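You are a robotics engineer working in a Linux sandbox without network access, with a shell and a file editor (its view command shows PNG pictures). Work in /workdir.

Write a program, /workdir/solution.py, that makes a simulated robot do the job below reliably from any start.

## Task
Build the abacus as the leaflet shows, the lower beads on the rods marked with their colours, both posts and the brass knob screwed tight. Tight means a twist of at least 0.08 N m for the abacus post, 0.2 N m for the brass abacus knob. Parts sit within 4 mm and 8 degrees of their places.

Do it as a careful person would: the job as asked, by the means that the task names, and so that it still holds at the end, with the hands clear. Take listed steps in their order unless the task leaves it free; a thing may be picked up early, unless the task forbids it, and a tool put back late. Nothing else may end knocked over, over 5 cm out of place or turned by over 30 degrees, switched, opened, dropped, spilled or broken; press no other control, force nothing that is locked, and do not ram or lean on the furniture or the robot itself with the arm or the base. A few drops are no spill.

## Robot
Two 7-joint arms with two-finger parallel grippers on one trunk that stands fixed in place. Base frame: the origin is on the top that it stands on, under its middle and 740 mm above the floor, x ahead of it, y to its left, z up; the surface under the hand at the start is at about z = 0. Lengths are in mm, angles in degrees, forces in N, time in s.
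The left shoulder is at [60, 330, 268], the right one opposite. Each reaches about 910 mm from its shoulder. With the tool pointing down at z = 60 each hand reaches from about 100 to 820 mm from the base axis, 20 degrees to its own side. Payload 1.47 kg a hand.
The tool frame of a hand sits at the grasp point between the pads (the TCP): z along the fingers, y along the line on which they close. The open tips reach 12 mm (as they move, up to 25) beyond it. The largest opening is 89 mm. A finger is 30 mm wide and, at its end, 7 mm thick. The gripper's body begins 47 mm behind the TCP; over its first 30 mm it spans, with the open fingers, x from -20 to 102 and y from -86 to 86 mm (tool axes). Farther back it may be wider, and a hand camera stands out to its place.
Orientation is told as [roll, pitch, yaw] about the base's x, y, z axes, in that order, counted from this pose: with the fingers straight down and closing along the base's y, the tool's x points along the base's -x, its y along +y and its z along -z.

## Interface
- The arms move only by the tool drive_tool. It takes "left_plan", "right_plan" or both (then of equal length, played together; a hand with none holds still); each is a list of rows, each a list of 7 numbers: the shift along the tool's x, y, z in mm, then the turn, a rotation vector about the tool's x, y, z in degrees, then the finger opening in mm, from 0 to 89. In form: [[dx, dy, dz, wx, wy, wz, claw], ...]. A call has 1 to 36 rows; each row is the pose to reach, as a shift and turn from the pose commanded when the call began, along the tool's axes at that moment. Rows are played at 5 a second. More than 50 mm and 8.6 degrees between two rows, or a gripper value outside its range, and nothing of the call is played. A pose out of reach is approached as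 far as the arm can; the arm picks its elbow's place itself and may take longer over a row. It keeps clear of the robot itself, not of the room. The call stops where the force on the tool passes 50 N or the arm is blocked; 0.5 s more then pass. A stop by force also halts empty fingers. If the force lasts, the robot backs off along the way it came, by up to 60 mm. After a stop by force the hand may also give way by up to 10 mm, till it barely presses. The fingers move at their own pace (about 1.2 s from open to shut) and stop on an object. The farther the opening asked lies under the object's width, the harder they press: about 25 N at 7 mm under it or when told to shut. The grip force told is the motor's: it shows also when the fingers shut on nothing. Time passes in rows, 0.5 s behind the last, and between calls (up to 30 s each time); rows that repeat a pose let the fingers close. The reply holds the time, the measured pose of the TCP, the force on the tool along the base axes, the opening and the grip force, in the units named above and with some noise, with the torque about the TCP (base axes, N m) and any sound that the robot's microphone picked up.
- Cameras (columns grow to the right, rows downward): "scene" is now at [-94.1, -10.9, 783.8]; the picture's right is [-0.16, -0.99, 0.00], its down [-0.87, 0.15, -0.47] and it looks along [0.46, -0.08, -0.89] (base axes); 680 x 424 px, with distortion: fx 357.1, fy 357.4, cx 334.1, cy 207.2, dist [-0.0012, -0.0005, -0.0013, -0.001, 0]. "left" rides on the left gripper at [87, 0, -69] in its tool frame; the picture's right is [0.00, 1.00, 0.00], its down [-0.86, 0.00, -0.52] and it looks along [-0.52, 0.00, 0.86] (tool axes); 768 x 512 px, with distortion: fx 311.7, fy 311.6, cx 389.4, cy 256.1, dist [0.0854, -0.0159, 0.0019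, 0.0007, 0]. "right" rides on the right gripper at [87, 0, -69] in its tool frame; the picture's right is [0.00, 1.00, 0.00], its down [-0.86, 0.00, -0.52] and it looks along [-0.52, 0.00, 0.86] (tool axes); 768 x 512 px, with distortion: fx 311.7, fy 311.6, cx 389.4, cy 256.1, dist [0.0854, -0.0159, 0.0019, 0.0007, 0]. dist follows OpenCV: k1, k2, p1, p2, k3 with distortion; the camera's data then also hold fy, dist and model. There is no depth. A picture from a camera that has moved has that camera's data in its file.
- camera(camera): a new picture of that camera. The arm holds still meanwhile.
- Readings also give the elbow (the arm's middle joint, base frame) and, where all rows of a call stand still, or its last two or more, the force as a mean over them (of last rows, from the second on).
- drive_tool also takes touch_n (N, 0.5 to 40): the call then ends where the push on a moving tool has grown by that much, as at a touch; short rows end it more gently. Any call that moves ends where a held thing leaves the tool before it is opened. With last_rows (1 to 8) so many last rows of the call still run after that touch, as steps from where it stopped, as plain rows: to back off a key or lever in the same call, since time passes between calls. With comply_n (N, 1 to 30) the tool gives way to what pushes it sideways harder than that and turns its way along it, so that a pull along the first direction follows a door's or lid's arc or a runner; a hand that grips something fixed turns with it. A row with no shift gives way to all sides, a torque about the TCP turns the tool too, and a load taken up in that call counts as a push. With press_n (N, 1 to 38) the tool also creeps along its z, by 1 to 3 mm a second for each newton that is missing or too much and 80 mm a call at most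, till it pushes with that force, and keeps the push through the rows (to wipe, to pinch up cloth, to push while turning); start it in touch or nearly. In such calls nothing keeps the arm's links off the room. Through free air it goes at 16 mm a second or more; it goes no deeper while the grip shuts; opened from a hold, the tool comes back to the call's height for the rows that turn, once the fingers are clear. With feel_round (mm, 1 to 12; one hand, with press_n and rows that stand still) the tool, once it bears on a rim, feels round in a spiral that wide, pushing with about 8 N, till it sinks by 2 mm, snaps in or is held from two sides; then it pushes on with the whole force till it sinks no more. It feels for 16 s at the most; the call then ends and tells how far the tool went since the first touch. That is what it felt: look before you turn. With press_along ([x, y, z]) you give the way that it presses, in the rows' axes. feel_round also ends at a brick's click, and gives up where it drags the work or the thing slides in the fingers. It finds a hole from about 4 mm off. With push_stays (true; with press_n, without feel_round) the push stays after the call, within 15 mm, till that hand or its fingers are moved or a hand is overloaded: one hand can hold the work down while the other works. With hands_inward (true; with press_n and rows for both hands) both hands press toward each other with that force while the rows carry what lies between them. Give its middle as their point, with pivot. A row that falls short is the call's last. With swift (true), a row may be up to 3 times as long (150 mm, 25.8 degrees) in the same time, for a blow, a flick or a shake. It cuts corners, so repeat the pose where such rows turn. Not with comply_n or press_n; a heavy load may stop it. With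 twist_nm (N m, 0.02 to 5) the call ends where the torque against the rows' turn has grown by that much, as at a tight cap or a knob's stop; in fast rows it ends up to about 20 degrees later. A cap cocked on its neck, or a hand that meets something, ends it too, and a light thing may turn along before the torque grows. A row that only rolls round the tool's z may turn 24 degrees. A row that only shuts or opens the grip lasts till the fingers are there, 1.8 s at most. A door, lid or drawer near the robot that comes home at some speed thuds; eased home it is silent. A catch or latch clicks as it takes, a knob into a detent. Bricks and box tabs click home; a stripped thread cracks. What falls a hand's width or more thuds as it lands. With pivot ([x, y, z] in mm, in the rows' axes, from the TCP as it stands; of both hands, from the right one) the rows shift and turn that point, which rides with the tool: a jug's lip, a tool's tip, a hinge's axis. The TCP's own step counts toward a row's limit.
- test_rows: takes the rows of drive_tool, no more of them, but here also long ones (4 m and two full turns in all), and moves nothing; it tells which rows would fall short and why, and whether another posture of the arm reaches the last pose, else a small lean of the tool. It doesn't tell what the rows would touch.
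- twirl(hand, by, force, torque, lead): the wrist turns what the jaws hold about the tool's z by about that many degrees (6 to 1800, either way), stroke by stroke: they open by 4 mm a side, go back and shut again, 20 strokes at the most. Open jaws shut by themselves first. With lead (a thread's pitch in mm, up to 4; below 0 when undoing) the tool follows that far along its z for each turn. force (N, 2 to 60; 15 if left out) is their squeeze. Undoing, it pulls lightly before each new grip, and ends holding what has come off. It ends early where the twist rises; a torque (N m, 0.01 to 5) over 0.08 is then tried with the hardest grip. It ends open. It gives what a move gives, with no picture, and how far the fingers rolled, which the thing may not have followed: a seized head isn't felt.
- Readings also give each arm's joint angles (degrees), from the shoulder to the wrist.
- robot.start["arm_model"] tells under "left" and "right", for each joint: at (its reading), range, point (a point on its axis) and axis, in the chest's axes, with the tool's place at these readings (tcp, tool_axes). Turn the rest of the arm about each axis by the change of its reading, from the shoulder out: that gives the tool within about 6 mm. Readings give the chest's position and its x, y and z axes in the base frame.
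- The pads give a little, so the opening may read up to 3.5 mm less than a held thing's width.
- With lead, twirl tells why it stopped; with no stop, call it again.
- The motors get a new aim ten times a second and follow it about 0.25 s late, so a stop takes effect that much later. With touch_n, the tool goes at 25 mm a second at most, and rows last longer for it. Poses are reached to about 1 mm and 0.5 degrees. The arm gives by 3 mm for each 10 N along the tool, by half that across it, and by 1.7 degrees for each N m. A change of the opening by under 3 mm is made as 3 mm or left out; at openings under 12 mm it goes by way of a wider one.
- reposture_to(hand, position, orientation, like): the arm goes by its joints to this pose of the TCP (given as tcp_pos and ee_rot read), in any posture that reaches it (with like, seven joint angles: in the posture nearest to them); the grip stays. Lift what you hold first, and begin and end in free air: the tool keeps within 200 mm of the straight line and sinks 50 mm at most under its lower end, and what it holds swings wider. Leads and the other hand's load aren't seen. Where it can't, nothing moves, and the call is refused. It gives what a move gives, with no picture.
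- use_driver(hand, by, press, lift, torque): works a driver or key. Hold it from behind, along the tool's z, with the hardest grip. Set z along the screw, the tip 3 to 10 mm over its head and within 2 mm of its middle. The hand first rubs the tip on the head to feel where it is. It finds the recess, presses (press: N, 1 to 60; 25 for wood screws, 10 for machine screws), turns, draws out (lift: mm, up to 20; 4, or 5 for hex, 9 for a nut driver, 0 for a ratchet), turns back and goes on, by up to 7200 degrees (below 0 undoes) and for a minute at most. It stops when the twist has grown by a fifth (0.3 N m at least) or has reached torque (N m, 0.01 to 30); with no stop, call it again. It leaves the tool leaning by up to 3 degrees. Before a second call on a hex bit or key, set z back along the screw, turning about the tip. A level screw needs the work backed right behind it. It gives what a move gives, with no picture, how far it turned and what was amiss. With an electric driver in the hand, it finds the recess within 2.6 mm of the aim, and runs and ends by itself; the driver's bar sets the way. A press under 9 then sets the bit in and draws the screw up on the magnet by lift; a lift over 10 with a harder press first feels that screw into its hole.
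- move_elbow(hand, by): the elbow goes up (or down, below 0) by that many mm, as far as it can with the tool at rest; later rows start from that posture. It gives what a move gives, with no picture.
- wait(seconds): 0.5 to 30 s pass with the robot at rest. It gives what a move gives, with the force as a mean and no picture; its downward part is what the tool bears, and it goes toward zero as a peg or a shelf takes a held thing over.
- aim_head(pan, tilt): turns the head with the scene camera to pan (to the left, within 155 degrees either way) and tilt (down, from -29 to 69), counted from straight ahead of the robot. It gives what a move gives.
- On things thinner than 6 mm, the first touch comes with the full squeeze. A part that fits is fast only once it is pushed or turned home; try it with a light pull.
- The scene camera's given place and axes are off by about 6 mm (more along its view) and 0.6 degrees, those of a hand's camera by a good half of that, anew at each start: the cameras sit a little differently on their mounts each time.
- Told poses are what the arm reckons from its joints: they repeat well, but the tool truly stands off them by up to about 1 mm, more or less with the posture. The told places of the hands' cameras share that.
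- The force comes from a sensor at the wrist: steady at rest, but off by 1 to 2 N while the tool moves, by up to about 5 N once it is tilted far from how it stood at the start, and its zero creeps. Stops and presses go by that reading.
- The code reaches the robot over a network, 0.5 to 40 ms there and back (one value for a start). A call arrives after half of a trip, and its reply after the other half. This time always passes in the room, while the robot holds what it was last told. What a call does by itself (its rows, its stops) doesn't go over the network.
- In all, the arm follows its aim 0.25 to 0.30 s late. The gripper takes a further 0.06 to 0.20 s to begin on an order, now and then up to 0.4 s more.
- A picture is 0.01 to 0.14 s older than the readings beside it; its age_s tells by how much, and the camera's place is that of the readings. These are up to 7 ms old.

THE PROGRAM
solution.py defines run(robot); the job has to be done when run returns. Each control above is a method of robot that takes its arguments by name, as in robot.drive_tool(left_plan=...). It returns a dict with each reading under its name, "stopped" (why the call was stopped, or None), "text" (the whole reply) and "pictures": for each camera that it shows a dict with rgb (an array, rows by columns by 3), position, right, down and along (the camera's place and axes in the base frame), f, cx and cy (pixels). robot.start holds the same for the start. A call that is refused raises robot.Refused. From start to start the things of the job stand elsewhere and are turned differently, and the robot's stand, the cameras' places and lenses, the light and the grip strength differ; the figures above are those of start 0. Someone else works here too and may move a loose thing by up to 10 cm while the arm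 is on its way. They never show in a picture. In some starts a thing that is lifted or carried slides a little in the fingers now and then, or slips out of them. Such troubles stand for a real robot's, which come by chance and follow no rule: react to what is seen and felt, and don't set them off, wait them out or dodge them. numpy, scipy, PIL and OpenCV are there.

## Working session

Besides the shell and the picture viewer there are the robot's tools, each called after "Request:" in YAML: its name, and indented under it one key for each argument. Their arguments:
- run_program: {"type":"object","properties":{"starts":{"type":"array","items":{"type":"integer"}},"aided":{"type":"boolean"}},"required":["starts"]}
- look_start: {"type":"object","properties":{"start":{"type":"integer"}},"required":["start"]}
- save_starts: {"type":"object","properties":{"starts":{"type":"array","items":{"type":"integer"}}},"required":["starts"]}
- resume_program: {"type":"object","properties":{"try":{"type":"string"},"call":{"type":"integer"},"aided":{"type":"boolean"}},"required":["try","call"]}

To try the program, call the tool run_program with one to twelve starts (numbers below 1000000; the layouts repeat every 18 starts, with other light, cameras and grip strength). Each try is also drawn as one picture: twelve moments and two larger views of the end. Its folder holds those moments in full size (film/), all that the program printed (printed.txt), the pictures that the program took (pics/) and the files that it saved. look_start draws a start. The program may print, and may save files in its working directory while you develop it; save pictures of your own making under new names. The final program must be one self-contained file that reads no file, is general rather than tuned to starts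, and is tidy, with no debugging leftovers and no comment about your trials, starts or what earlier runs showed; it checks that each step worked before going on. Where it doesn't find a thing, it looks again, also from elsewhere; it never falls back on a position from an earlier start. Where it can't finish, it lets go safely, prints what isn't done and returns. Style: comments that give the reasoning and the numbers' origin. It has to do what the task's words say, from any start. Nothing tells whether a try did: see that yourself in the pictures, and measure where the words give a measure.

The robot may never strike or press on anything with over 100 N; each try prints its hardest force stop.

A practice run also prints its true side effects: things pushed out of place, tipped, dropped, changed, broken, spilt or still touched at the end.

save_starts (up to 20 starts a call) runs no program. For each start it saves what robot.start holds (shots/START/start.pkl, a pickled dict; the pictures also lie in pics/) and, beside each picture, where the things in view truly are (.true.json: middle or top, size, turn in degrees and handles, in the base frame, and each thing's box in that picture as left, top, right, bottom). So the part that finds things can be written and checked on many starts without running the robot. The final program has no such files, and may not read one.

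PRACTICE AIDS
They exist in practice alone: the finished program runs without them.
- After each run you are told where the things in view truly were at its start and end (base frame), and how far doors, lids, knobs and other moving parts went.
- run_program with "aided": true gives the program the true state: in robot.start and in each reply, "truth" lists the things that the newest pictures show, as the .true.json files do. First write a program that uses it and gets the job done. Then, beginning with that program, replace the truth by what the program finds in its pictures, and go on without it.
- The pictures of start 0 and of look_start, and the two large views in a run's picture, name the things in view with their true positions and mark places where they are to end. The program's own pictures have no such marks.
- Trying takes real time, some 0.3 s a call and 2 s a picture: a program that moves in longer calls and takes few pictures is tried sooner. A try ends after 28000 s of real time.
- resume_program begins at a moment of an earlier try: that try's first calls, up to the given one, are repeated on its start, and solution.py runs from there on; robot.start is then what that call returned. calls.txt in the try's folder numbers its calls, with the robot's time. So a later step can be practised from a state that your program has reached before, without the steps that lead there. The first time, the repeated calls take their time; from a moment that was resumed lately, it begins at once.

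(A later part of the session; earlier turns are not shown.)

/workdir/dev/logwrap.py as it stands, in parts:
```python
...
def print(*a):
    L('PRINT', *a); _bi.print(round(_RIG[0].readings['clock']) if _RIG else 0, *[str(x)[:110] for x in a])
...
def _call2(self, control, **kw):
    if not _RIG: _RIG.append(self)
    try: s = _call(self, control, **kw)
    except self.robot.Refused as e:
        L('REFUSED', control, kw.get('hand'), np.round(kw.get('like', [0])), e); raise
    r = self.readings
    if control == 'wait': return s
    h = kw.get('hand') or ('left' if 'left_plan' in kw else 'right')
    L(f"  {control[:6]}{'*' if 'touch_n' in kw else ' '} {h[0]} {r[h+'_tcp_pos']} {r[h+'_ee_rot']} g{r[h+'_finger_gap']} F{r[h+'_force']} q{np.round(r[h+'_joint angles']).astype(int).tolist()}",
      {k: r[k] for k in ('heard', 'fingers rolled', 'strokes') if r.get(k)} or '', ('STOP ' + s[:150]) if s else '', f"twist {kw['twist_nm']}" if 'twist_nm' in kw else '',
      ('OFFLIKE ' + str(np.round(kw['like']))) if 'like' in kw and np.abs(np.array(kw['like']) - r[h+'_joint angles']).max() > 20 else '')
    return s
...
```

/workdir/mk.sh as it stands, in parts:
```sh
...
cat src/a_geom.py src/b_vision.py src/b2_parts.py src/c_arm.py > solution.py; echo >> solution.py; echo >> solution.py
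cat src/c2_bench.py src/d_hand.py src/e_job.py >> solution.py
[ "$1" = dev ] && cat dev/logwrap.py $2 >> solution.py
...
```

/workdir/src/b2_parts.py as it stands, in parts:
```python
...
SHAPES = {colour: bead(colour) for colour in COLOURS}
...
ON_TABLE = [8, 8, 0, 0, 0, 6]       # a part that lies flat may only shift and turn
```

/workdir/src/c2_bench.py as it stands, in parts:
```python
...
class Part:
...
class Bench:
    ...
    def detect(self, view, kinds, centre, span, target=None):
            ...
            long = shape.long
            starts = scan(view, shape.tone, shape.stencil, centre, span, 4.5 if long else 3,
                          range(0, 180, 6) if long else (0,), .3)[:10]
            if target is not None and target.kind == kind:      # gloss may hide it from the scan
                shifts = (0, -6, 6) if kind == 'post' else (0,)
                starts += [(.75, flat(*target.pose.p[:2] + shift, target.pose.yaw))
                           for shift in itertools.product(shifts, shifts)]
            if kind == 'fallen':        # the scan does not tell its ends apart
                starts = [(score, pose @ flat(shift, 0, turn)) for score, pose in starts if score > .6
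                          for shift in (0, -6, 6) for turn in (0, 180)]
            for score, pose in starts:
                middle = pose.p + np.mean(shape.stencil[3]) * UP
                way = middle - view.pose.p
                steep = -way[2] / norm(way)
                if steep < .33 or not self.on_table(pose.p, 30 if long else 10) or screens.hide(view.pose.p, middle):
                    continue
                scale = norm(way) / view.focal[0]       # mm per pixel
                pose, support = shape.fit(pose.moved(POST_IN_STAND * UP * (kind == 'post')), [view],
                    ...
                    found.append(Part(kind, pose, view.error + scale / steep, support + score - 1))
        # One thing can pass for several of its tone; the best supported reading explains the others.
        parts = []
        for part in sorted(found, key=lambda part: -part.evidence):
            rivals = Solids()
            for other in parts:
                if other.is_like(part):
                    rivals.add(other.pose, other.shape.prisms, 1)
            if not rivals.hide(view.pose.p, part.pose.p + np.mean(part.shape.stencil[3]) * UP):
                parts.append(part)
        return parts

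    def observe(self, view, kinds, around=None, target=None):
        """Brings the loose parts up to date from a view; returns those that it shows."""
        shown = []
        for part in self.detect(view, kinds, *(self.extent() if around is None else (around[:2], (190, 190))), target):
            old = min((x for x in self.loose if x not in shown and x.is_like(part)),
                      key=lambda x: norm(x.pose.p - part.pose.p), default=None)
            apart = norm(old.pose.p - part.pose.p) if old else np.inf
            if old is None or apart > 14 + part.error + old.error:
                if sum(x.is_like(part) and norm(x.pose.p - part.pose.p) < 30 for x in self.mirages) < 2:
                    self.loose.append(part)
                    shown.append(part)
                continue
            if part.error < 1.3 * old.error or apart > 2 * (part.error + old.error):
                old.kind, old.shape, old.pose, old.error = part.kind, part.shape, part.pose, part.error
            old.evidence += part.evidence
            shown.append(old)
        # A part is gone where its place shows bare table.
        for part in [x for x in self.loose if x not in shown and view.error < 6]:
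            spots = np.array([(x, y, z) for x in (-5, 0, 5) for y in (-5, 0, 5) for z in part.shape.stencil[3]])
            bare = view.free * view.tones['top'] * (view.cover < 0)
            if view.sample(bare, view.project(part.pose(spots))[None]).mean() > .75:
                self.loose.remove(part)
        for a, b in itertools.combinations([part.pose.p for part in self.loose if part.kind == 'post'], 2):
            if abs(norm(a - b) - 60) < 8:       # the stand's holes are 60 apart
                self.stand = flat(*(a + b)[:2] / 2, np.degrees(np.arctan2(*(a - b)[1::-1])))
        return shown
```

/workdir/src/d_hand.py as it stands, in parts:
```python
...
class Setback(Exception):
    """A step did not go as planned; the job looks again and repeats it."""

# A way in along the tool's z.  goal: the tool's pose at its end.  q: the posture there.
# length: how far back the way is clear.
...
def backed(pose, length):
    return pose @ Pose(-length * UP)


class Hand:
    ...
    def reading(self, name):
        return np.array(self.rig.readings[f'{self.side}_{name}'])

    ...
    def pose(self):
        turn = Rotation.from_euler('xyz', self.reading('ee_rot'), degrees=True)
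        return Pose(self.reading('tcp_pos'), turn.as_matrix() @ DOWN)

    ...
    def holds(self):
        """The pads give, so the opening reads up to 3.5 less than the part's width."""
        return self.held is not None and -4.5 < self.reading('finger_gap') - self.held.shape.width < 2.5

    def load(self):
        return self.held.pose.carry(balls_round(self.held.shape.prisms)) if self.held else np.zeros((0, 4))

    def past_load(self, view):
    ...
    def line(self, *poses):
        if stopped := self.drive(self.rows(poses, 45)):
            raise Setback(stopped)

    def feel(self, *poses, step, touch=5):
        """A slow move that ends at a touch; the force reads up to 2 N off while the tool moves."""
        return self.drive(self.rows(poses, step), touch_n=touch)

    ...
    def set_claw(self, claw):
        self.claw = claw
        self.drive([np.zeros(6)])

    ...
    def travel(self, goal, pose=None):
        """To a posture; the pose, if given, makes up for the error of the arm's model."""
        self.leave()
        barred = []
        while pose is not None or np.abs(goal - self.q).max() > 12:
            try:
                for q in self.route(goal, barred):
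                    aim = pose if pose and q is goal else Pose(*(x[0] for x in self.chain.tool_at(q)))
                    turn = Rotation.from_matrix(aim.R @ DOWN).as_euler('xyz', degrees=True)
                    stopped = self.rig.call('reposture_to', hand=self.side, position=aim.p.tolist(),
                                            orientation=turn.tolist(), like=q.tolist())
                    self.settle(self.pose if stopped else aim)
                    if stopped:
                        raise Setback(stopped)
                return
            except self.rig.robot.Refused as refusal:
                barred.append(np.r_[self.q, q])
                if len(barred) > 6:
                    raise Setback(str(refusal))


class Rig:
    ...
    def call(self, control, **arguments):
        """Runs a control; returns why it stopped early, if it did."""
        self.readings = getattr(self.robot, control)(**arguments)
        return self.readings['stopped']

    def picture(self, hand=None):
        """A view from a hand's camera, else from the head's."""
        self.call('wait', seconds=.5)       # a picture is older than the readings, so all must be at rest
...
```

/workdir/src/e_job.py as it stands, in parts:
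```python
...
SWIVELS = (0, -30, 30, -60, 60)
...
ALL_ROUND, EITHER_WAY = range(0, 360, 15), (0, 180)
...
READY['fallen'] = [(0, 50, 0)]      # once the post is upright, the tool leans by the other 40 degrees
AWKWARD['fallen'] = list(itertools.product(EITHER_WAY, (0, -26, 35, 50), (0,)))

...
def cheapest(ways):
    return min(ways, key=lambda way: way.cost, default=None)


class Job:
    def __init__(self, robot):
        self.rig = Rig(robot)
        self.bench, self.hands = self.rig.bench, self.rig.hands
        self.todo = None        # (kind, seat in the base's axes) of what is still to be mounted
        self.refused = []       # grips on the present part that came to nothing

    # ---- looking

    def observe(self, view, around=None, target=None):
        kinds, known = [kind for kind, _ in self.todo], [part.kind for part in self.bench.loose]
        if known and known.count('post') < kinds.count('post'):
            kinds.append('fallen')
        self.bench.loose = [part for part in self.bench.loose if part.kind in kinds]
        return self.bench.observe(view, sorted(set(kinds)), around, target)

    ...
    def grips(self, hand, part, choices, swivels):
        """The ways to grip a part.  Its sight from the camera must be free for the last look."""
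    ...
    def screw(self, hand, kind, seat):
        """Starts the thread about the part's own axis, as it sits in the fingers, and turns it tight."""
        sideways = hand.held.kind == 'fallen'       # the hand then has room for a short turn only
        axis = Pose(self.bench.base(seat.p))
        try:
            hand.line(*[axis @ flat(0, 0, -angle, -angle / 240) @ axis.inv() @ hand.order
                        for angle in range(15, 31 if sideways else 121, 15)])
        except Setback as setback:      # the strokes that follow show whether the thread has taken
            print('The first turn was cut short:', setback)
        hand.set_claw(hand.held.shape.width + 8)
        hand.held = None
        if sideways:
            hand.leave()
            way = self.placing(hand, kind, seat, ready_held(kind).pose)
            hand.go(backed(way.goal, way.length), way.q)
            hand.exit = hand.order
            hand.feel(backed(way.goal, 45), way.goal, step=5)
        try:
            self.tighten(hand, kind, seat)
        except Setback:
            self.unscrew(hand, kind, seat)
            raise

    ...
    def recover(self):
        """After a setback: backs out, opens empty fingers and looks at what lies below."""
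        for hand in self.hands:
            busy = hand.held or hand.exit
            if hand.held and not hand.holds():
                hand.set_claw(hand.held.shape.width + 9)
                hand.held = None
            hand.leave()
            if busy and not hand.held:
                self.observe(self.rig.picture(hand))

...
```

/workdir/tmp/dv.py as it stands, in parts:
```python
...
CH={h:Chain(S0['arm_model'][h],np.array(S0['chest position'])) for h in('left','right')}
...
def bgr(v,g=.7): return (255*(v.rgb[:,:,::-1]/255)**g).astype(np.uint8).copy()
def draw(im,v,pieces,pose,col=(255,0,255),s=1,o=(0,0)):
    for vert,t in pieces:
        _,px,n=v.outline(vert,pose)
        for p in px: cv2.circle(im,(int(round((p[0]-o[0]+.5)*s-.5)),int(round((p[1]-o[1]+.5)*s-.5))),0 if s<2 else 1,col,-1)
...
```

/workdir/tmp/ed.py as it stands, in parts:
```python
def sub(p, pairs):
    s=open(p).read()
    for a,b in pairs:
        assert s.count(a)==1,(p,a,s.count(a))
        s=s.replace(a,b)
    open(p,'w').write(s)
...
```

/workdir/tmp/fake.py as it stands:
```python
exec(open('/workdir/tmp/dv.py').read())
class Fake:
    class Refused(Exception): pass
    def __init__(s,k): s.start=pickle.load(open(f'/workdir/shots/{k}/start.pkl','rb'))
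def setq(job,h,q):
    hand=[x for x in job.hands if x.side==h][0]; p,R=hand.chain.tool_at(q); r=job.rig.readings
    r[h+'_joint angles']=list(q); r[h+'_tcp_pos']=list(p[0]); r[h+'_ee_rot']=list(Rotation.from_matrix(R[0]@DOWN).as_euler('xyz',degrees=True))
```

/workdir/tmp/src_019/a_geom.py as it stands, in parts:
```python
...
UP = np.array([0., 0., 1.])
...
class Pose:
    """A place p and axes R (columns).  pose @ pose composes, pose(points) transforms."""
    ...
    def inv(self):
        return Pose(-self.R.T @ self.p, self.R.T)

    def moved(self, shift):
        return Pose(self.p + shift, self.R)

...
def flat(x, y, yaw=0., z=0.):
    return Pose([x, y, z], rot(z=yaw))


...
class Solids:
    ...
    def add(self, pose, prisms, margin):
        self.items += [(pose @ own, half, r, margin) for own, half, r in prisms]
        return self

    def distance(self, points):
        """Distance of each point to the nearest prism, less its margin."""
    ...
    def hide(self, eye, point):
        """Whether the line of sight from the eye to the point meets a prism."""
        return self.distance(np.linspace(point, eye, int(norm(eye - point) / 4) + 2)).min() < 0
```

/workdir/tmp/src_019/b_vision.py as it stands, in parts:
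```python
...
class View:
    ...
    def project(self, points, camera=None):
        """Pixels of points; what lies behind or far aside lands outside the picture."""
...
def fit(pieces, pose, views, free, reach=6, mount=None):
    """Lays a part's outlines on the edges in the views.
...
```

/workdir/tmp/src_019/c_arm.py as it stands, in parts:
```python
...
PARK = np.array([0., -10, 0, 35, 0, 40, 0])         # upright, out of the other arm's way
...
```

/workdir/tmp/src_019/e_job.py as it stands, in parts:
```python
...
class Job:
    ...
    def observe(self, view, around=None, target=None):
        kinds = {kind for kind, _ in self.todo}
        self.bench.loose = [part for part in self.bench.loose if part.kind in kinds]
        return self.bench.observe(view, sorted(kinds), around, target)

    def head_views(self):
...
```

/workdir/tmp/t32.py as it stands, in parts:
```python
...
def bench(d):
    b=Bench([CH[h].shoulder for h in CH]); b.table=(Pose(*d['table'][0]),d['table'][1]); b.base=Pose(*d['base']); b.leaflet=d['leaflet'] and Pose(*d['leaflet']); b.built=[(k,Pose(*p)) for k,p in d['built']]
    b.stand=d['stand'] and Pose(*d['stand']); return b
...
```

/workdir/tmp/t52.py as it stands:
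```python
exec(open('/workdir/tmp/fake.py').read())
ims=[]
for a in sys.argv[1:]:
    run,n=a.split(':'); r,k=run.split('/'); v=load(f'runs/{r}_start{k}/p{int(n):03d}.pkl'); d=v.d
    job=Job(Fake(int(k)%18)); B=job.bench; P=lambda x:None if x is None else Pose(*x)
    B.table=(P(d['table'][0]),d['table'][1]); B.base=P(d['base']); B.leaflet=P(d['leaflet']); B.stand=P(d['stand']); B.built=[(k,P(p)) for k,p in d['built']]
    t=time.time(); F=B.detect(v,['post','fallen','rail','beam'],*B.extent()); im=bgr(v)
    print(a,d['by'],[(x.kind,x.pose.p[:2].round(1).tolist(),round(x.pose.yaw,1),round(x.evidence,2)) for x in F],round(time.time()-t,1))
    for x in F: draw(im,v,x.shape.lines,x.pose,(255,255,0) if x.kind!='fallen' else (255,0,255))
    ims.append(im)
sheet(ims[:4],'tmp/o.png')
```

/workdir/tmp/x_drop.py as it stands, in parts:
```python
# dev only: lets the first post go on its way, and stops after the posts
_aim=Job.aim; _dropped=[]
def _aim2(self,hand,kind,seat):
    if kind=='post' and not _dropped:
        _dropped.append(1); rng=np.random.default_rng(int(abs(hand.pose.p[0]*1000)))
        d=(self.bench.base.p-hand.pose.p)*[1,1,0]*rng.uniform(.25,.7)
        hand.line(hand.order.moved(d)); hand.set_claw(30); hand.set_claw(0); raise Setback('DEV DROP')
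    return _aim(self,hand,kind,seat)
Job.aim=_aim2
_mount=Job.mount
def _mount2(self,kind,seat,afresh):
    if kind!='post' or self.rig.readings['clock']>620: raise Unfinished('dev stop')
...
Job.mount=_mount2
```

```bash
cd /workdir; cat > tmp/t54.py <<'E'
exec(open('/workdir/tmp/fake.py').read())
for run,n,fp in (('022_start3',21,(518.4,-305,-7)),('022_start0',22,(369.7,-219.8,172.2)),('022_start9',42,None),('022_start13',34,None)):
    k=int(run.split('start')[1])%18; d=pickle.load(open(f'runs/{run}/p{n:03d}.pkl','rb'))
    job=Job(Fake(k)); B=job.bench; P=lambda x:None if x is None else Pose(*x)
    B.table=(P(d['table'][0]),d['table'][1]); B.base=P(d['base']); B.leaflet=P(d['leaflet']); B.stand=P(d['stand']); B.built=[(k,P(p)) for k,p in d['built']]
    B.loose=[Part(n,Pose(*p),1.,ev) for n,p,e,ev in d['loose'] if n not in('post','fallen') and ev>.6]
    if fp: p=Part('fallen',flat(*fp))
    else: p=max((Part(n,Pose(*p),1.,ev) for n,p,e,ev in d['loose'] if n=='fallen'),key=lambda x:x.evidence)
    for h in CH: setq(job,h,PARK)
    print(run,p.pose.p.round(),round(p.pose.yaw),'in leaflet axes',B.leaflet.inv()(p.pose(np.array([[-85,0,0],[0,0,0],[85,0,0.]]))).round().tolist(),'base',B.base.inv()(p.pose(np.array([[-85,0,0],[0,0,0],[85,0,0.]]))).round().tolist())
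    for shift in (0,-25,-50,-65,50):
        ch={'fallen':list(itertools.product(EITHER_WAY,(0,-15,-26,-32,20,35,50,65),(shift,)))}
        ch['fallen']=[(y,t,s*(1 if y==0 else -1)) for y,t,s in ch['fallen']]
        W=[w for h in job.hands for w in job.grips(h,p,ch,SWIVELS)]; w=cheapest(W)
        print('    ',shift,len(W),None if w is None else (w.hand.side,round(w.cost),int(w.length),round(np.degrees(np.arcsin(w.goal.R[2,0])))))
E
python tmp/t54.py; grep -vE "drive_|repost|fit_base" runs/022_start17/log.txt | awk '$1>235' | cut -c1-170 | head -70
```

```text
022_start3 [ 518. -305.    0.] -7 in leaflet axes [[-107.0, -170.0, 0.0], [-23.0, -180.0, 0.0], [61.0, -191.0, 0.0]] base [[24.0, -121.0, 0.0], [106.0, -140.0, 0.0], [189.0, -159.0, 0.0]]
     0 0 None
     -25 19 ('right', 27, 240, 0)
     -50 16 ('left', 29, 240, -15)
     -65 22 ('right', 30, 240, 0)
     50 0 None
022_start0 [ 370. -220.    0.] 172 in leaflet axes [[-138.0, -187.0, 0.0], [-222.0, -172.0, 0.0], [-305.0, -157.0, 0.0]] base [[132.0, 73.0, 0.0], [121.0, -11.0, 0.0], [109.0, -95.0, 0.0]]
     0 0 None
     -25 0 None
     -50 0 None
     -65 21 ('left', 47, 240, 20)
     50 0 None
022_start9 [557. 220.   0.] -113 in leaflet axes [[-10.0, 23.0, 0.0], [-43.0, -55.0, 0.0], [-75.0, -134.0, 0.0]] base [[-135.0, 90.0, 0.0], [-102.0, 169.0, 0.0], [-69.0, 247.0, 0.0]]
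     0 0 None
     -25 0 None
     -50 0 None
     -65 0 None
     50 10 ('left', 42, 240, -15)
022_start13 [ 422. -289.    0.] -53 in leaflet axes [[-77.0, -148.0, 0.0], [-26.0, -216.0, 0.0], [26.0, -283.0, 0.0]] base [[135.0, 3.0, 0.0], [210.0, 41.0, 0.0], [286.0, 80.0, 0.0]]
     0 0 None
     -25 0 None
     -50 27 ('left', 29, 240, 0)
     -65 26 ('left', 20, 240, 0)
     50 13 ('right', 48, 240, -26)
  237.8   PIC 20 left pick
  237.8 observe: 1 shown of 20 (0.1s)
  237.8 best_grip: None (0.0s)
  248.2   aim_he  r [318.1, -330.5, 547.0] [0.1, -0.1, -179.8] g88.8 F[-0.2, 0.0, 0.0] q[0, -25, 0, 85, 0, 120, 0]    
  249.2   PIC 21 scene head_views
  249.2 observe: 12 shown of 20 (0.8s)
  249.2 best_grip: fallen [456.    0.7   0. ][ 0.   0.  74.3] ev 0.5 right cost 7 len 240.0 [456.    0.7  26.5][   0.     0.  -105.7] (0.2s)
  249.2 best_grip: fallen [456.    0.7   0. ][ 0.   0.  74.3] ev 0.5 right cost 7 len 240.0 [456.    0.7  26.5][   0.     0.  -105.7] (0.2s)
  258.3   PIC 22 right pick
  258.3 observe: 4 shown of 21 (1.1s)
  258.3 best_grip: fallen [446.6 -37.    0. ][ 0.   0.  73.8] ev 0.6 right cost 3 len 240.0 [446.6 -37.   26.5][   0.     0.  -106.2] (0.2s)
  263.0   PIC 23 right pick
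  263.0 observe: 3 shown of 21 (0.9s)
  263.0 best_grip: fallen [451.8  -8.9   0. ][ 0.   0.  79.2] ev 0.6 left cost 7 len 240.0 [451.8  -8.9  26.5][ 0.   0.  79.2] (0.2s)
  274.2   PIC 24 left pick
  274.2 observe: 6 shown of 21 (1.0s)
  274.2 best_grip: fallen [440.4 -39.5   0. ][   0.     0.  -102.3] ev 0.8 right cost 37 len 240.0 [438.6 -47.8  29.2][   0.    50.  -102.3] (0.0s)
  284.7   PIC 25 right pick
  284.7 observe: 6 shown of 21 (0.9s)
  284.7 best_grip: post [ 422.6 -119.7    9. ][0. 0. 0.] ev 0.3 right cost 4 len 240.0 [ 422.6 -119.7  168. ][0. 0. 0.] (0.1s)
  291.1   PIC 26 right pick
  291.1 observe: 2 shown of 19 (0.5s)
  291.1 best_grip: None (0.0s)
  301.4   aim_he  r [317.8, -330.0, 547.3] [0.0, 0.1, -179.7] g24.3 F[-0.2, -0.1, -0.1] q[-2, -25, 1, 85, 0, 120, -1]    
  302.4   PIC 27 scene head_views
  302.4 observe: 12 shown of 20 (0.8s)
  302.4 best_grip: fallen [456.    0.8   0. ][ 0.   0.  74.3] ev 0.5 right cost 7 len 240.0 [456.    0.8  26.5][   0.     0.  -105.7] (0.2s)
  302.4 best_grip: fallen [456.    0.8   0. ][ 0.   0.  74.3] ev 0.5 right cost 7 len 240.0 [456.    0.8  26.5][   0.     0.  -105.7] (0.2s)
  311.5   PIC 28 right pick
  311.5 observe: 5 shown of 21 (1.2s)
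  311.5 best_grip: post [450.6 -14.1   9. ][0. 0. 0.] ev 0.9 right cost 2 len 240.0 [450.6 -14.1 168. ][   0.    0. -120.] (0.1s)
  316.6   PIC 29 right pick
  316.6 observe: 4 shown of 20 (0.4s)
  316.6 best_grip: None (0.0s)
  323.6   aim_he  r [317.7, -330.0, 547.0] [-0.1, 0.0, -179.9] g24.3 F[-0.3, 0.0, 0.0] q[0, -25, 0, 85, 0, 120, 0]    
  324.6   PIC 30 scene head_views
  324.6 observe: 12 shown of 20 (0.8s)
  324.6 best_grip: fallen [455.2   0.9   0. ][ 0.   0.  75.3] ev 0.5 right cost 7 len 240.0 [455.2   0.9  26.5][   0.     0.  -104.7] (0.2s)
  324.6 best_grip: fallen [455.2   0.9   0. ][ 0.   0.  75.3] ev 0.5 right cost 7 len 240.0 [455.2   0.9  26.5][   0.     0.  -104.7] (0.2s)
  333.1   PIC 31 right pick
  333.1 observe: 5 shown of 21 (1.1s)
  333.1 best_grip: post [448.9 -17.7   9. ][0. 0. 0.] ev 0.8 right cost 2 len 240.0 [448.9 -17.7 168. ][  0.   0. -90.] (0.1s)
  337.6   PIC 32 right pick
  337.6 observe: 2 shown of 20 (0.3s)
  337.6 best_grip: None (0.0s)
  345.9   aim_he  r [318.4, -328.8, 546.5] [-0.2, 0.0, -179.9] g24.3 F[-0.3, -0.3, 0.0] q[-2, -25, 1, 85, 1, 120, -1]    
  346.9   PIC 33 scene head_views
  346.9 observe: 12 shown of 20 (0.9s)
  346.9 best_grip: fallen [455.9   0.6   0. ][ 0.   0.  74.4] ev 0.5 right cost 7 len 240.0 [455.9   0.6  26.5][   0.     0.  -105.6] (0.2s)
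  346.9 PRINT Trying again: no grip on a post part
  346.9 best_grip: fallen [455.9   0.6   0. ][ 0.   0.  74.4] ev 0.5 right cost 7 len 240.0 [455.9   0.6  26.5][   0.     0.  -105.6] (0.2s)
  357.0   PIC 34 right pick
  357.0 observe: 5 shown of 21 (1.2s)
  357.0 best_grip: post [449.7 -18.    9. ][0. 0. 0.] ev 0.8 right cost 3 len 240.0 [449.7 -18.  168. ][   0.    0. -150.] (0.1s)
  363.0   PIC 35 right pick
  363.0 observe: 4 shown of 19 (0.3s)
  363.0 best_grip: None (0.0s)
  369.9   aim_he  r [318.0, -330.5, 547.2] [0.0, 0.0, -179.8] g24.3 F[-0.4, -0.1, 0.1] q[0, -25, 0, 85, 0, 120, 0]    
  370.9   PIC 36 scene head_views
  370.9 observe: 12 shown of 20 (0.9s)
  370.9 best_grip: fallen [456.    0.7   0. ][ 0.   0.  74.2] ev 0.5 right cost 7 len 240.0 [456.    0.7  26.5][   0.     0.  -105.8] (0.2s)
  370.9 best_grip: fallen [456.    0.7   0. ][ 0.   0.  74.2] ev 0.5 right cost 7 len 240.0 [456.    0.7  26.5][   0.     0.  -105.8] (0.2s)
  380.1   PIC 37 right pick
  380.1 observe: 5 shown of 21 (1.1s)
  380.1 best_grip: post [450.8 -14.1   9. ][0. 0. 0.] ev 0.8 right cost 2 len 240.0 [450.8 -14.1 168. ][   0.    0. -120.] (0.1s)
  385.2   PIC 38 right pick
  385.2 observe: 4 shown of 20 (0.4s)
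  385.2 best_grip: None (0.0s)
  392.2   aim_he  r [317.6, -330.3, 547.4] [0.2, 0.1, 179.9] g24.3 F[-0.1, -0.1, 0.2] q[2, -25, -1, 85, -1, 120, 1]    
  393.2   PIC 39 scene head_views
```

```bash
cd /workdir; python tmp/t52.py 022/17:21 022/17:22 022/17:24 022/17:28
```

```text
022/17:21 head_views [('beam', [460.7, 394.0], np.float64(43.8), np.float64(0.77)), ('fallen', [455.9, 0.8], np.float64(74.5), np.float64(0.51))] 0.7
022/17:22 pick [('fallen', [440.3, -38.7], np.float64(-102.9), np.float64(0.68)), ('post', [450.7, -13.4], np.float64(0.0), np.float64(0.33))] 1.0
022/17:24 pick [('fallen', [440.4, -39.4], np.float64(-102.3), np.float64(0.74))] 0.9
022/17:28 pick [('fallen', [440.1, -38.7], np.float64(-102.8), np.float64(0.69)), ('post', [450.6, -14.6], np.float64(0.0), np.float64(0.34))] 0.7
```

View /workdir/tmp/o.png

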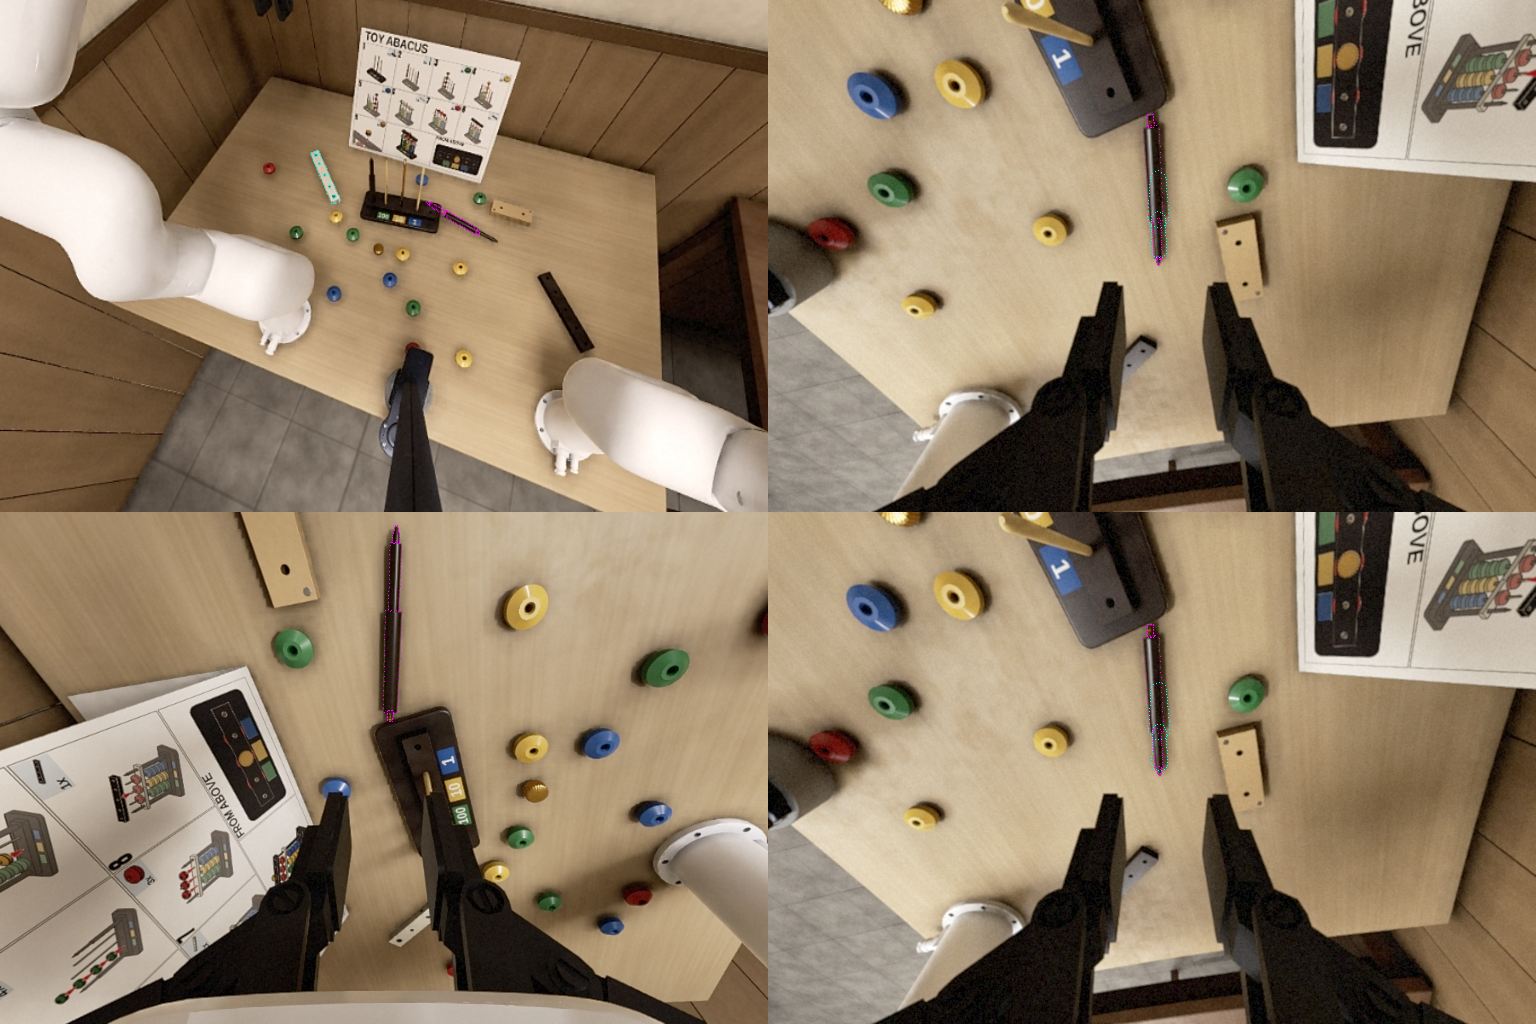

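```bash
cd /workdir; cp -r src tmp/src_022; cat > tmp/e1.py <<'E'
exec(open('/workdir/tmp/ed.py').read())
sub('src/d_hand.py',[
('''# A way in along''','''class Refusal(Setback):
    """The robot did not take a call, and nothing has moved."""


# A way in along'''),
('''            except self.rig.robot.Refused as refusal:
                barred.append(np.r_[self.q, q])
                if len(barred) > 6:
                    raise Setback(str(refusal))''','''            except Refusal:
                barred.append(np.r_[self.q, q])
                if len(barred) > 6:
                    raise'''),
('''        self.readings = getattr(self.robot, control)(**arguments)
''','''        try:
            self.readings = getattr(self.robot, control)(**arguments)
        except self.robot.Refused as refusal:
            raise Refusal(str(refusal)) from refusal
'''),
('''        """The pads give, so the opening reads up to 3.5 less than the part's width."""
        return self.held is not None and -4.5 < self.reading('finger_gap') - self.held.shape.width < 2.5
''','''        """The pads give, so the opening reads up to 3.5 less than the part's width."""
        if self.held is None:
            return False
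        thinnest = SHAPES['post'] if self.held.kind == 'fallen' else self.held.shape        # it may be held by its neck
        return thinnest.width - 4.5 < self.reading('finger_gap') < self.held.shape.width + 2.5
''')])
sub('src/e_job.py',[
('''AWKWARD['fallen'] = list(itertools.product(EITHER_WAY, (0, -26, 35, 50), (0,)))''',
 '''AWKWARD['fallen'] = list(itertools.product(EITHER_WAY, (0, -15, -26, 20, 35, 50), (0, -25, 25, -50, 50, -65, 65)))'''),
('''        self.refused = []       # grips on the present part that came to nothing
''','''        self.refused = []       # grips on the present part that came to nothing
        self.post_lost = False  # whether a post has left the fingers, and may lie on the table
'''),
('''        kinds, known = [kind for kind, _ in self.todo], [part.kind for part in self.bench.loose]
        if known and known.count('post') < kinds.count('post'):
            kinds.append('fallen')
''','''        kinds = {kind for kind, _ in self.todo}
        if self.post_lost and 'post' in kinds:
            kinds.add('fallen')
'''),
('sorted(set(kinds)), around','sorted(kinds), around'),
('''            if hand.held and not hand.holds():
                hand.set_claw(hand.held.shape.width + 9)
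''','''            if hand.held and not hand.holds():
                self.post_lost |= hand.held.kind == 'post'
                hand.set_claw(hand.held.shape.width + 9)
'''),
('''            hand.feel(backed(way.goal, 45), way.goal, step=5)
        try:''','''            hand.line(backed(way.goal, 45))
            hand.feel(way.goal, step=5)
        try:'''),
])
sub('src/c2_bench.py',[
('''                starts = [(score, pose @ flat(shift, 0, turn)) for score, pose in starts if score > .6
                          for shift in (0, -6, 6) for turn in (0, 180)]''',
'''                starts = [(.7, pose @ flat(shift, 0, turn)) for score, pose in starts if score > .6
                          for shift in (0, -8, 8, -20, 20, -35, 35) for turn in (0, 180)]'''),
('''            if not rivals.hide(view.pose.p, part.pose.p + np.mean(part.shape.stencil[3]) * UP):
''','''            middle = part.pose.p + np.mean(part.shape.stencil[3]) * UP
            if not rivals.hide(view.pose.p, middle) and rivals.distance(part.pose.p[None])[0] > 5:
'''),
('''[part.pose.p for part in self.loose if part.kind == 'post'], 2):''','''[x.pose.p for x in self.loose if x.kind == 'post' and x.evidence > .5], 2):'''),
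])
E
python tmp/e1.py; grep -n "class Solids" -A45 src/a_geom.py; sed -i "s/except self.robot.Refused as e/except Refusal as e/" dev/logwrap.py; ./mk.sh dev tmp/x_drop.py; cat tmp/dv.py | head -20; python tmp/t52.py 022/17:21 022/17:22 022/17:23 022/17:28 022/3:21 022/0:22 022/9:25 022/13:22
```

```text
119:class Solids:
120-    """Prisms to keep clear of, each with the margin that it asks for."""
121-
122-    def __init__(self, items=()):
123-        self.items = list(items)
124-
125-    def add(self, pose, prisms, margin):
126-        self.items += [(pose @ own, half, r, margin) for own, half, r in prisms]
127-        return self
128-
129-    def distance(self, points):
130-        """Distance of each point to the nearest prism, less its margin."""
131-        points = np.asarray(points, np.float32)
132-        best = np.full(points.shape[:-1], 1e3, np.float32)
133-        for pose, half, r, margin in self.items:
134-            local = np.abs((points - pose.p.astype(np.float32)) @ pose.R.astype(np.float32))
135-            near = (local < half + margin + 120).all(-1)     # no ball of the robot is this large
136-            if near.any():
137-                local = local[near]
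138-                d = np.stack([rim_distance(local[:, :2], half[:2], r), local[:, 2] - half[2]], -1)
139-                d = norm(np.maximum(d, 0)) + np.minimum(d.max(-1), 0) - margin
140-                best[near] = np.minimum(best[near], d)
141-        return best
142-
143-    def hide(self, eye, point):
144-        """Whether the line of sight from the eye to the point meets a prism."""
145-        return self.distance(np.linspace(point, eye, int(norm(eye - point) / 4) + 2)).min() < 0
146-
1705 solution.py
import pickle,sys,glob,os,time
for f in ('a_geom','b_vision','b2_parts','c_arm','c2_bench','d_hand','e_job'):
    if os.path.exists(f'/workdir/src/{f}.py'): exec(compile(open(f'/workdir/src/{f}.py').read(),f'/workdir/src/{f}.py','exec'))
np.set_printoptions(suppress=True,precision=2,linewidth=160)
S0=pickle.load(open('/workdir/shots/0/start.pkl','rb'))
CH={h:Chain(S0['arm_model'][h],np.array(S0['chest position'])) for h in('left','right')}
def toolpose(r,h): return Pose(r[h+'_tcp_pos'],Rotation.from_euler('xyz',r[h+'_ee_rot'],degrees=True).as_matrix()@DOWN)
def load(f,table=NEAR_TABLE,mount=None):
    d=pickle.load(open(f,'rb')); r=d['read']
    if 'png' in d['pic']: d['pic']['rgb']=cv2.imdecode(d['pic']['png'],1)
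    B=[]; pose=None; err=12.; tool=None
    if 'mount' in d and mount is None and d['mount'] is not None: mount=Pose(*d['mount']); 
    if 'table' in d: table=(Pose(*d['table'][0]),d['table'][1])
    for h in CH:
        t=toolpose(r,h); own=np.linalg.norm(np.array(d['pic']['position'])-t.p)<130
        hb=hand_balls(r[h+'_finger_gap'])
        if own: hb=hb[:-len(HAND_BALLS)]; pose=t@(mount or MOUNT); err=.5 if mount else 6.; tool=t
        c,rad=CH[h].balls(r[h+'_joint angles'],np.zeros((0,4))); B+= [np.c_[c[0],rad],t.carry(hb)]
    B=np.vstack(B)+[0,0,0,1.5]
    v=View(d['pic'],table,B,pose,d.get('error',err)); v.rgb=d['pic']['rgb'].astype(np.float32); v.tool=tool; v.d=d
022/17:21 head_views [('beam', [460.7, 394.0], np.float64(43.8), np.float64(0.77)), ('fallen', [446.3, -32.5], np.float64(-102.2), np.float64(0.56))] 1.1
022/17:22 pick [('fallen', [446.2, -35.4], np.float64(-102.8), np.float64(0.51))] 1.6
022/17:23 pick [('fallen', [444.4, -36.7], np.float64(-104.0), np.float64(0.39))] 1.8
022/17:28 pick [('fallen', [440.1, -38.7], np.float64(-102.8), np.float64(0.54))] 1.3
022/3:21 head_views [('rail', [450.9, -569.9], np.float64(138.5), np.float64(0.85)), ('fallen', [518.4, -305.0], np.float64(-7.0), np.float64(0.55))] 2.0
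022/0:22 head_views [('rail', [401.8, -315.2], np.float64(34.8), np.float64(0.97)), ('fallen', [371.0, -219.9], np.float64(172.3), np.float64(0.64))] 1.9
022/9:25 head_views [('rail', [345.0, -98.4], np.float64(165.6), np.float64(0.73))] 1.4
022/13:22 head_views [('rail', [294.5, -347.1], np.float64(89.4), np.float64(0.7)), ('fallen', [427.0, -297.9], np.float64(-49.9), np.float64(0.62)), ('beam', [451.2, -173.8], np.float64(90.7), np.float64(0.43))] 2.0
```

```bash
cd /workdir; sed -n 95,184p src/b_vision.py; cat > tmp/t55.py <<'E'
exec(open('/workdir/tmp/fake.py').read())
ims=[]
for n in (22,23,28,24):
    v=load(f'runs/022_start17/p{n:03d}.pkl'); sh=SHAPES['fallen']
    for P,c in ((flat(446.2,-35.4,-102.8),(0,0,255)),(flat(440.3,-38.7,-102.9),(0,255,0))):
        print(n,[round(fit(x,P,[v],np.zeros(6),2)[1],2) for x in (sh.lines,sh.silhouette)], [round(sh.fit(P,[v],ON_TABLE,6)[1],2)])
    im=bgr(v); raw=im.copy()
    for P,c in ((flat(446.2,-35.4,-102.8),(0,0,255)),(flat(440.3,-38.7,-102.9),(0,255,0))): draw(im,v,sh.lines,P,c)
    u=v.project(np.array([[440.3,-38.7,8]]))[0].astype(int); x0=max(u[0]-48,0); y0=int(np.clip(u[1]-128,0,256))
    ims+= [cv2.resize(i[y0:y0+256,x0:x0+96],None,fx=2,fy=2,interpolation=cv2.INTER_CUBIC) for i in (raw,im)]
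cv2.imwrite('tmp/o.png',np.hstack(ims))
E
python tmp/t55.py
```

```text
        """Points (in the part's axes) round the outline of a convex piece, their pixels and outward normals."""
        q = (self.pose.inv() @ pose)(vertices)
        if q[:, 2].min() < 15:
            return np.zeros((0, 3)), np.zeros((0, 2)), np.zeros((0, 2))
        plane = q[:, :2] / q[:, 2:] * self.focal
        hull = cv2.convexHull(plane.astype(np.float32), returnPoints=False)[:, 0]
        after = np.roll(hull, -1)
        side = plane[after] - plane[hull]
        ends = np.cumsum(norm(side))
        at = np.arange(1, ends[-1], np.clip(ends[-1] / 40, 1.5, 5))
        k = np.searchsorted(ends, at)
        share = 1 - (ends[k] - at) / norm(side)[k]
        points = vertices[hull[k]] + share[:, None] * (vertices[after[k]] - vertices[hull[k]])
        return points, self.project(pose(points)), side[k][:, ::-1] * [1, -1] / norm(side)[k, None]

    def edges(self, pixels, normals, tone, reach):
        """Where, along each normal, the material ends: offsets in pixels, and their weights."""
        steps = np.arange(-reach - 2, reach + 2.1, .5)
        at = pixels[:, None] + steps[:, None] * normals[:, None]
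        # The colour's slope places an edge without bias; the tone, if given, says which edge is meant.
        colour = self.sample(self.soft, at)
        score = norm(colour[:, 5:-3] - colour[:, 3:-5]) * (1 - .4 * (steps[4:-4] / reach) ** 2)
        gate = np.ones_like(score)
        if tone:
            material = self.sample(self.tones[tone], at)
            gate = ramp(material[:, :-8] - material[:, 8:], .1, .55)
        score *= gate
        each, k = np.arange(len(score)), score[:, 1:-1].argmax(1) + 1
        a, b, c = (score[each, k + j] for j in (-1, 0, 1))
        peak = (b >= a) & (b >= c) & (b > 3)
        offsets = steps[4 + k] + .25 * peak * (c - a) / np.maximum(2 * b - a - c, 1e-6)
        return offsets, peak * gate[each, k] * np.minimum(b / 10, 1)

    def shows(self, pixels, heights):
        return (self.sample(self.free, pixels[None])[0] > .99) & (self.sample(self.cover, pixels[None])[0] < heights)


def fit(pieces, pose, views, free, reach=6, mount=None):
    """Lays a part's outlines on the edges in the views.

    pieces: (vertices, tone) of convex pieces.  free: how far the pose may be off, along and about
    its own axes (0: fixed).  mount: the same for the camera, where that is to be calibrated too.
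    Returns the pose, the share of the visible outline that found its edge, and the camera's correction.
    """
    spread = np.r_[free, np.zeros(6) if mount is None else mount]
    active = np.flatnonzero(spread)
    told = [view.pose for view in views]
    x, support = np.zeros(12), 0.
    for radius in (reach, max(reach / 2, 2.5), 2.5, 2):
        marks, visible, total = [], 0, 0
        for view, camera in zip(views, told):
            view.pose = camera.nudged(x[6:])
            part, found = pose.nudged(x[:6]), []
            for vertices, tone in pieces:
                points, pixels, normals = view.outline(vertices, part)
                total += len(points)
                if len(points):
                    offsets, weights = view.edges(pixels, normals, tone, radius)
                    seen = view.shows(pixels, part(points)[:, 2] + 1)
                    visible += seen.sum()
                    found.append(np.c_[points, normals, (pixels * normals).sum(1) + offsets, weights][seen & (weights > 0)])
            view.pose = camera
            marks.append(np.vstack(found + [np.zeros((0, 7))]))
        weights = np.concatenate([m[:, 6] for m in marks])
        if len(weights) < 8:
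            return pose, 0., np.zeros(6)

        def misses(x):
            part = pose.nudged(x[:6])
            return np.concatenate([(view.project(part(m[:, :3]), camera.nudged(x[6:])) * m[:, 3:5]).sum(1) - m[:, 5]
                                   for view, camera, m in zip(views, told, marks)])

        miss = misses(x)
        if len(active):
            J = np.stack([(misses(x + .02 * np.eye(12)[k]) - miss) / .02 for k in active], 1)
            step = np.zeros(len(active))
            for scale in (radius, radius / 2, radius / 4, radius / 4):      # stray edges fade out step by step
                w = weights / (1 + ((miss + J @ step) / scale) ** 2) ** 2
                step = -np.linalg.solve(J.T * w @ J + np.diag(spread[active] ** -2),
                                        J.T * w @ miss + x[active] / spread[active] ** 2)
            x[active] += step
            miss = miss + J @ step
        support = weights[np.abs(miss) < 1.2].sum() / max(visible, total / 2)
    return pose.nudged(x[:6]), support, x[6:]


def best_fit(pieces, starts, views, free, reach):
    """The pose and support of the best of the fits from several starts."""
    return max((fit(pieces, start, views, free, reach)[:2] for start in starts), key=lambda pair: pair[1])

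22 [np.float64(0.78), np.float64(0.64)] [np.float64(0.84)]
22 [np.float64(0.83), np.float64(0.55)] [np.float64(0.83)]
23 [np.float64(0.71), np.float64(0.49)] [np.float64(0.74)]
23 [np.float64(0.76), np.float64(0.49)] [np.float64(0.74)]
28 [np.float64(0.73), np.float64(0.63)] [np.float64(0.83)]
28 [np.float64(0.83), np.float64(0.56)] [np.float64(0.83)]
24 [np.float64(0.72), np.float64(0.59)] [np.float64(0.84)]
24 [np.float64(0.77), np.float64(0.48)] [np.float64(0.85)]
```

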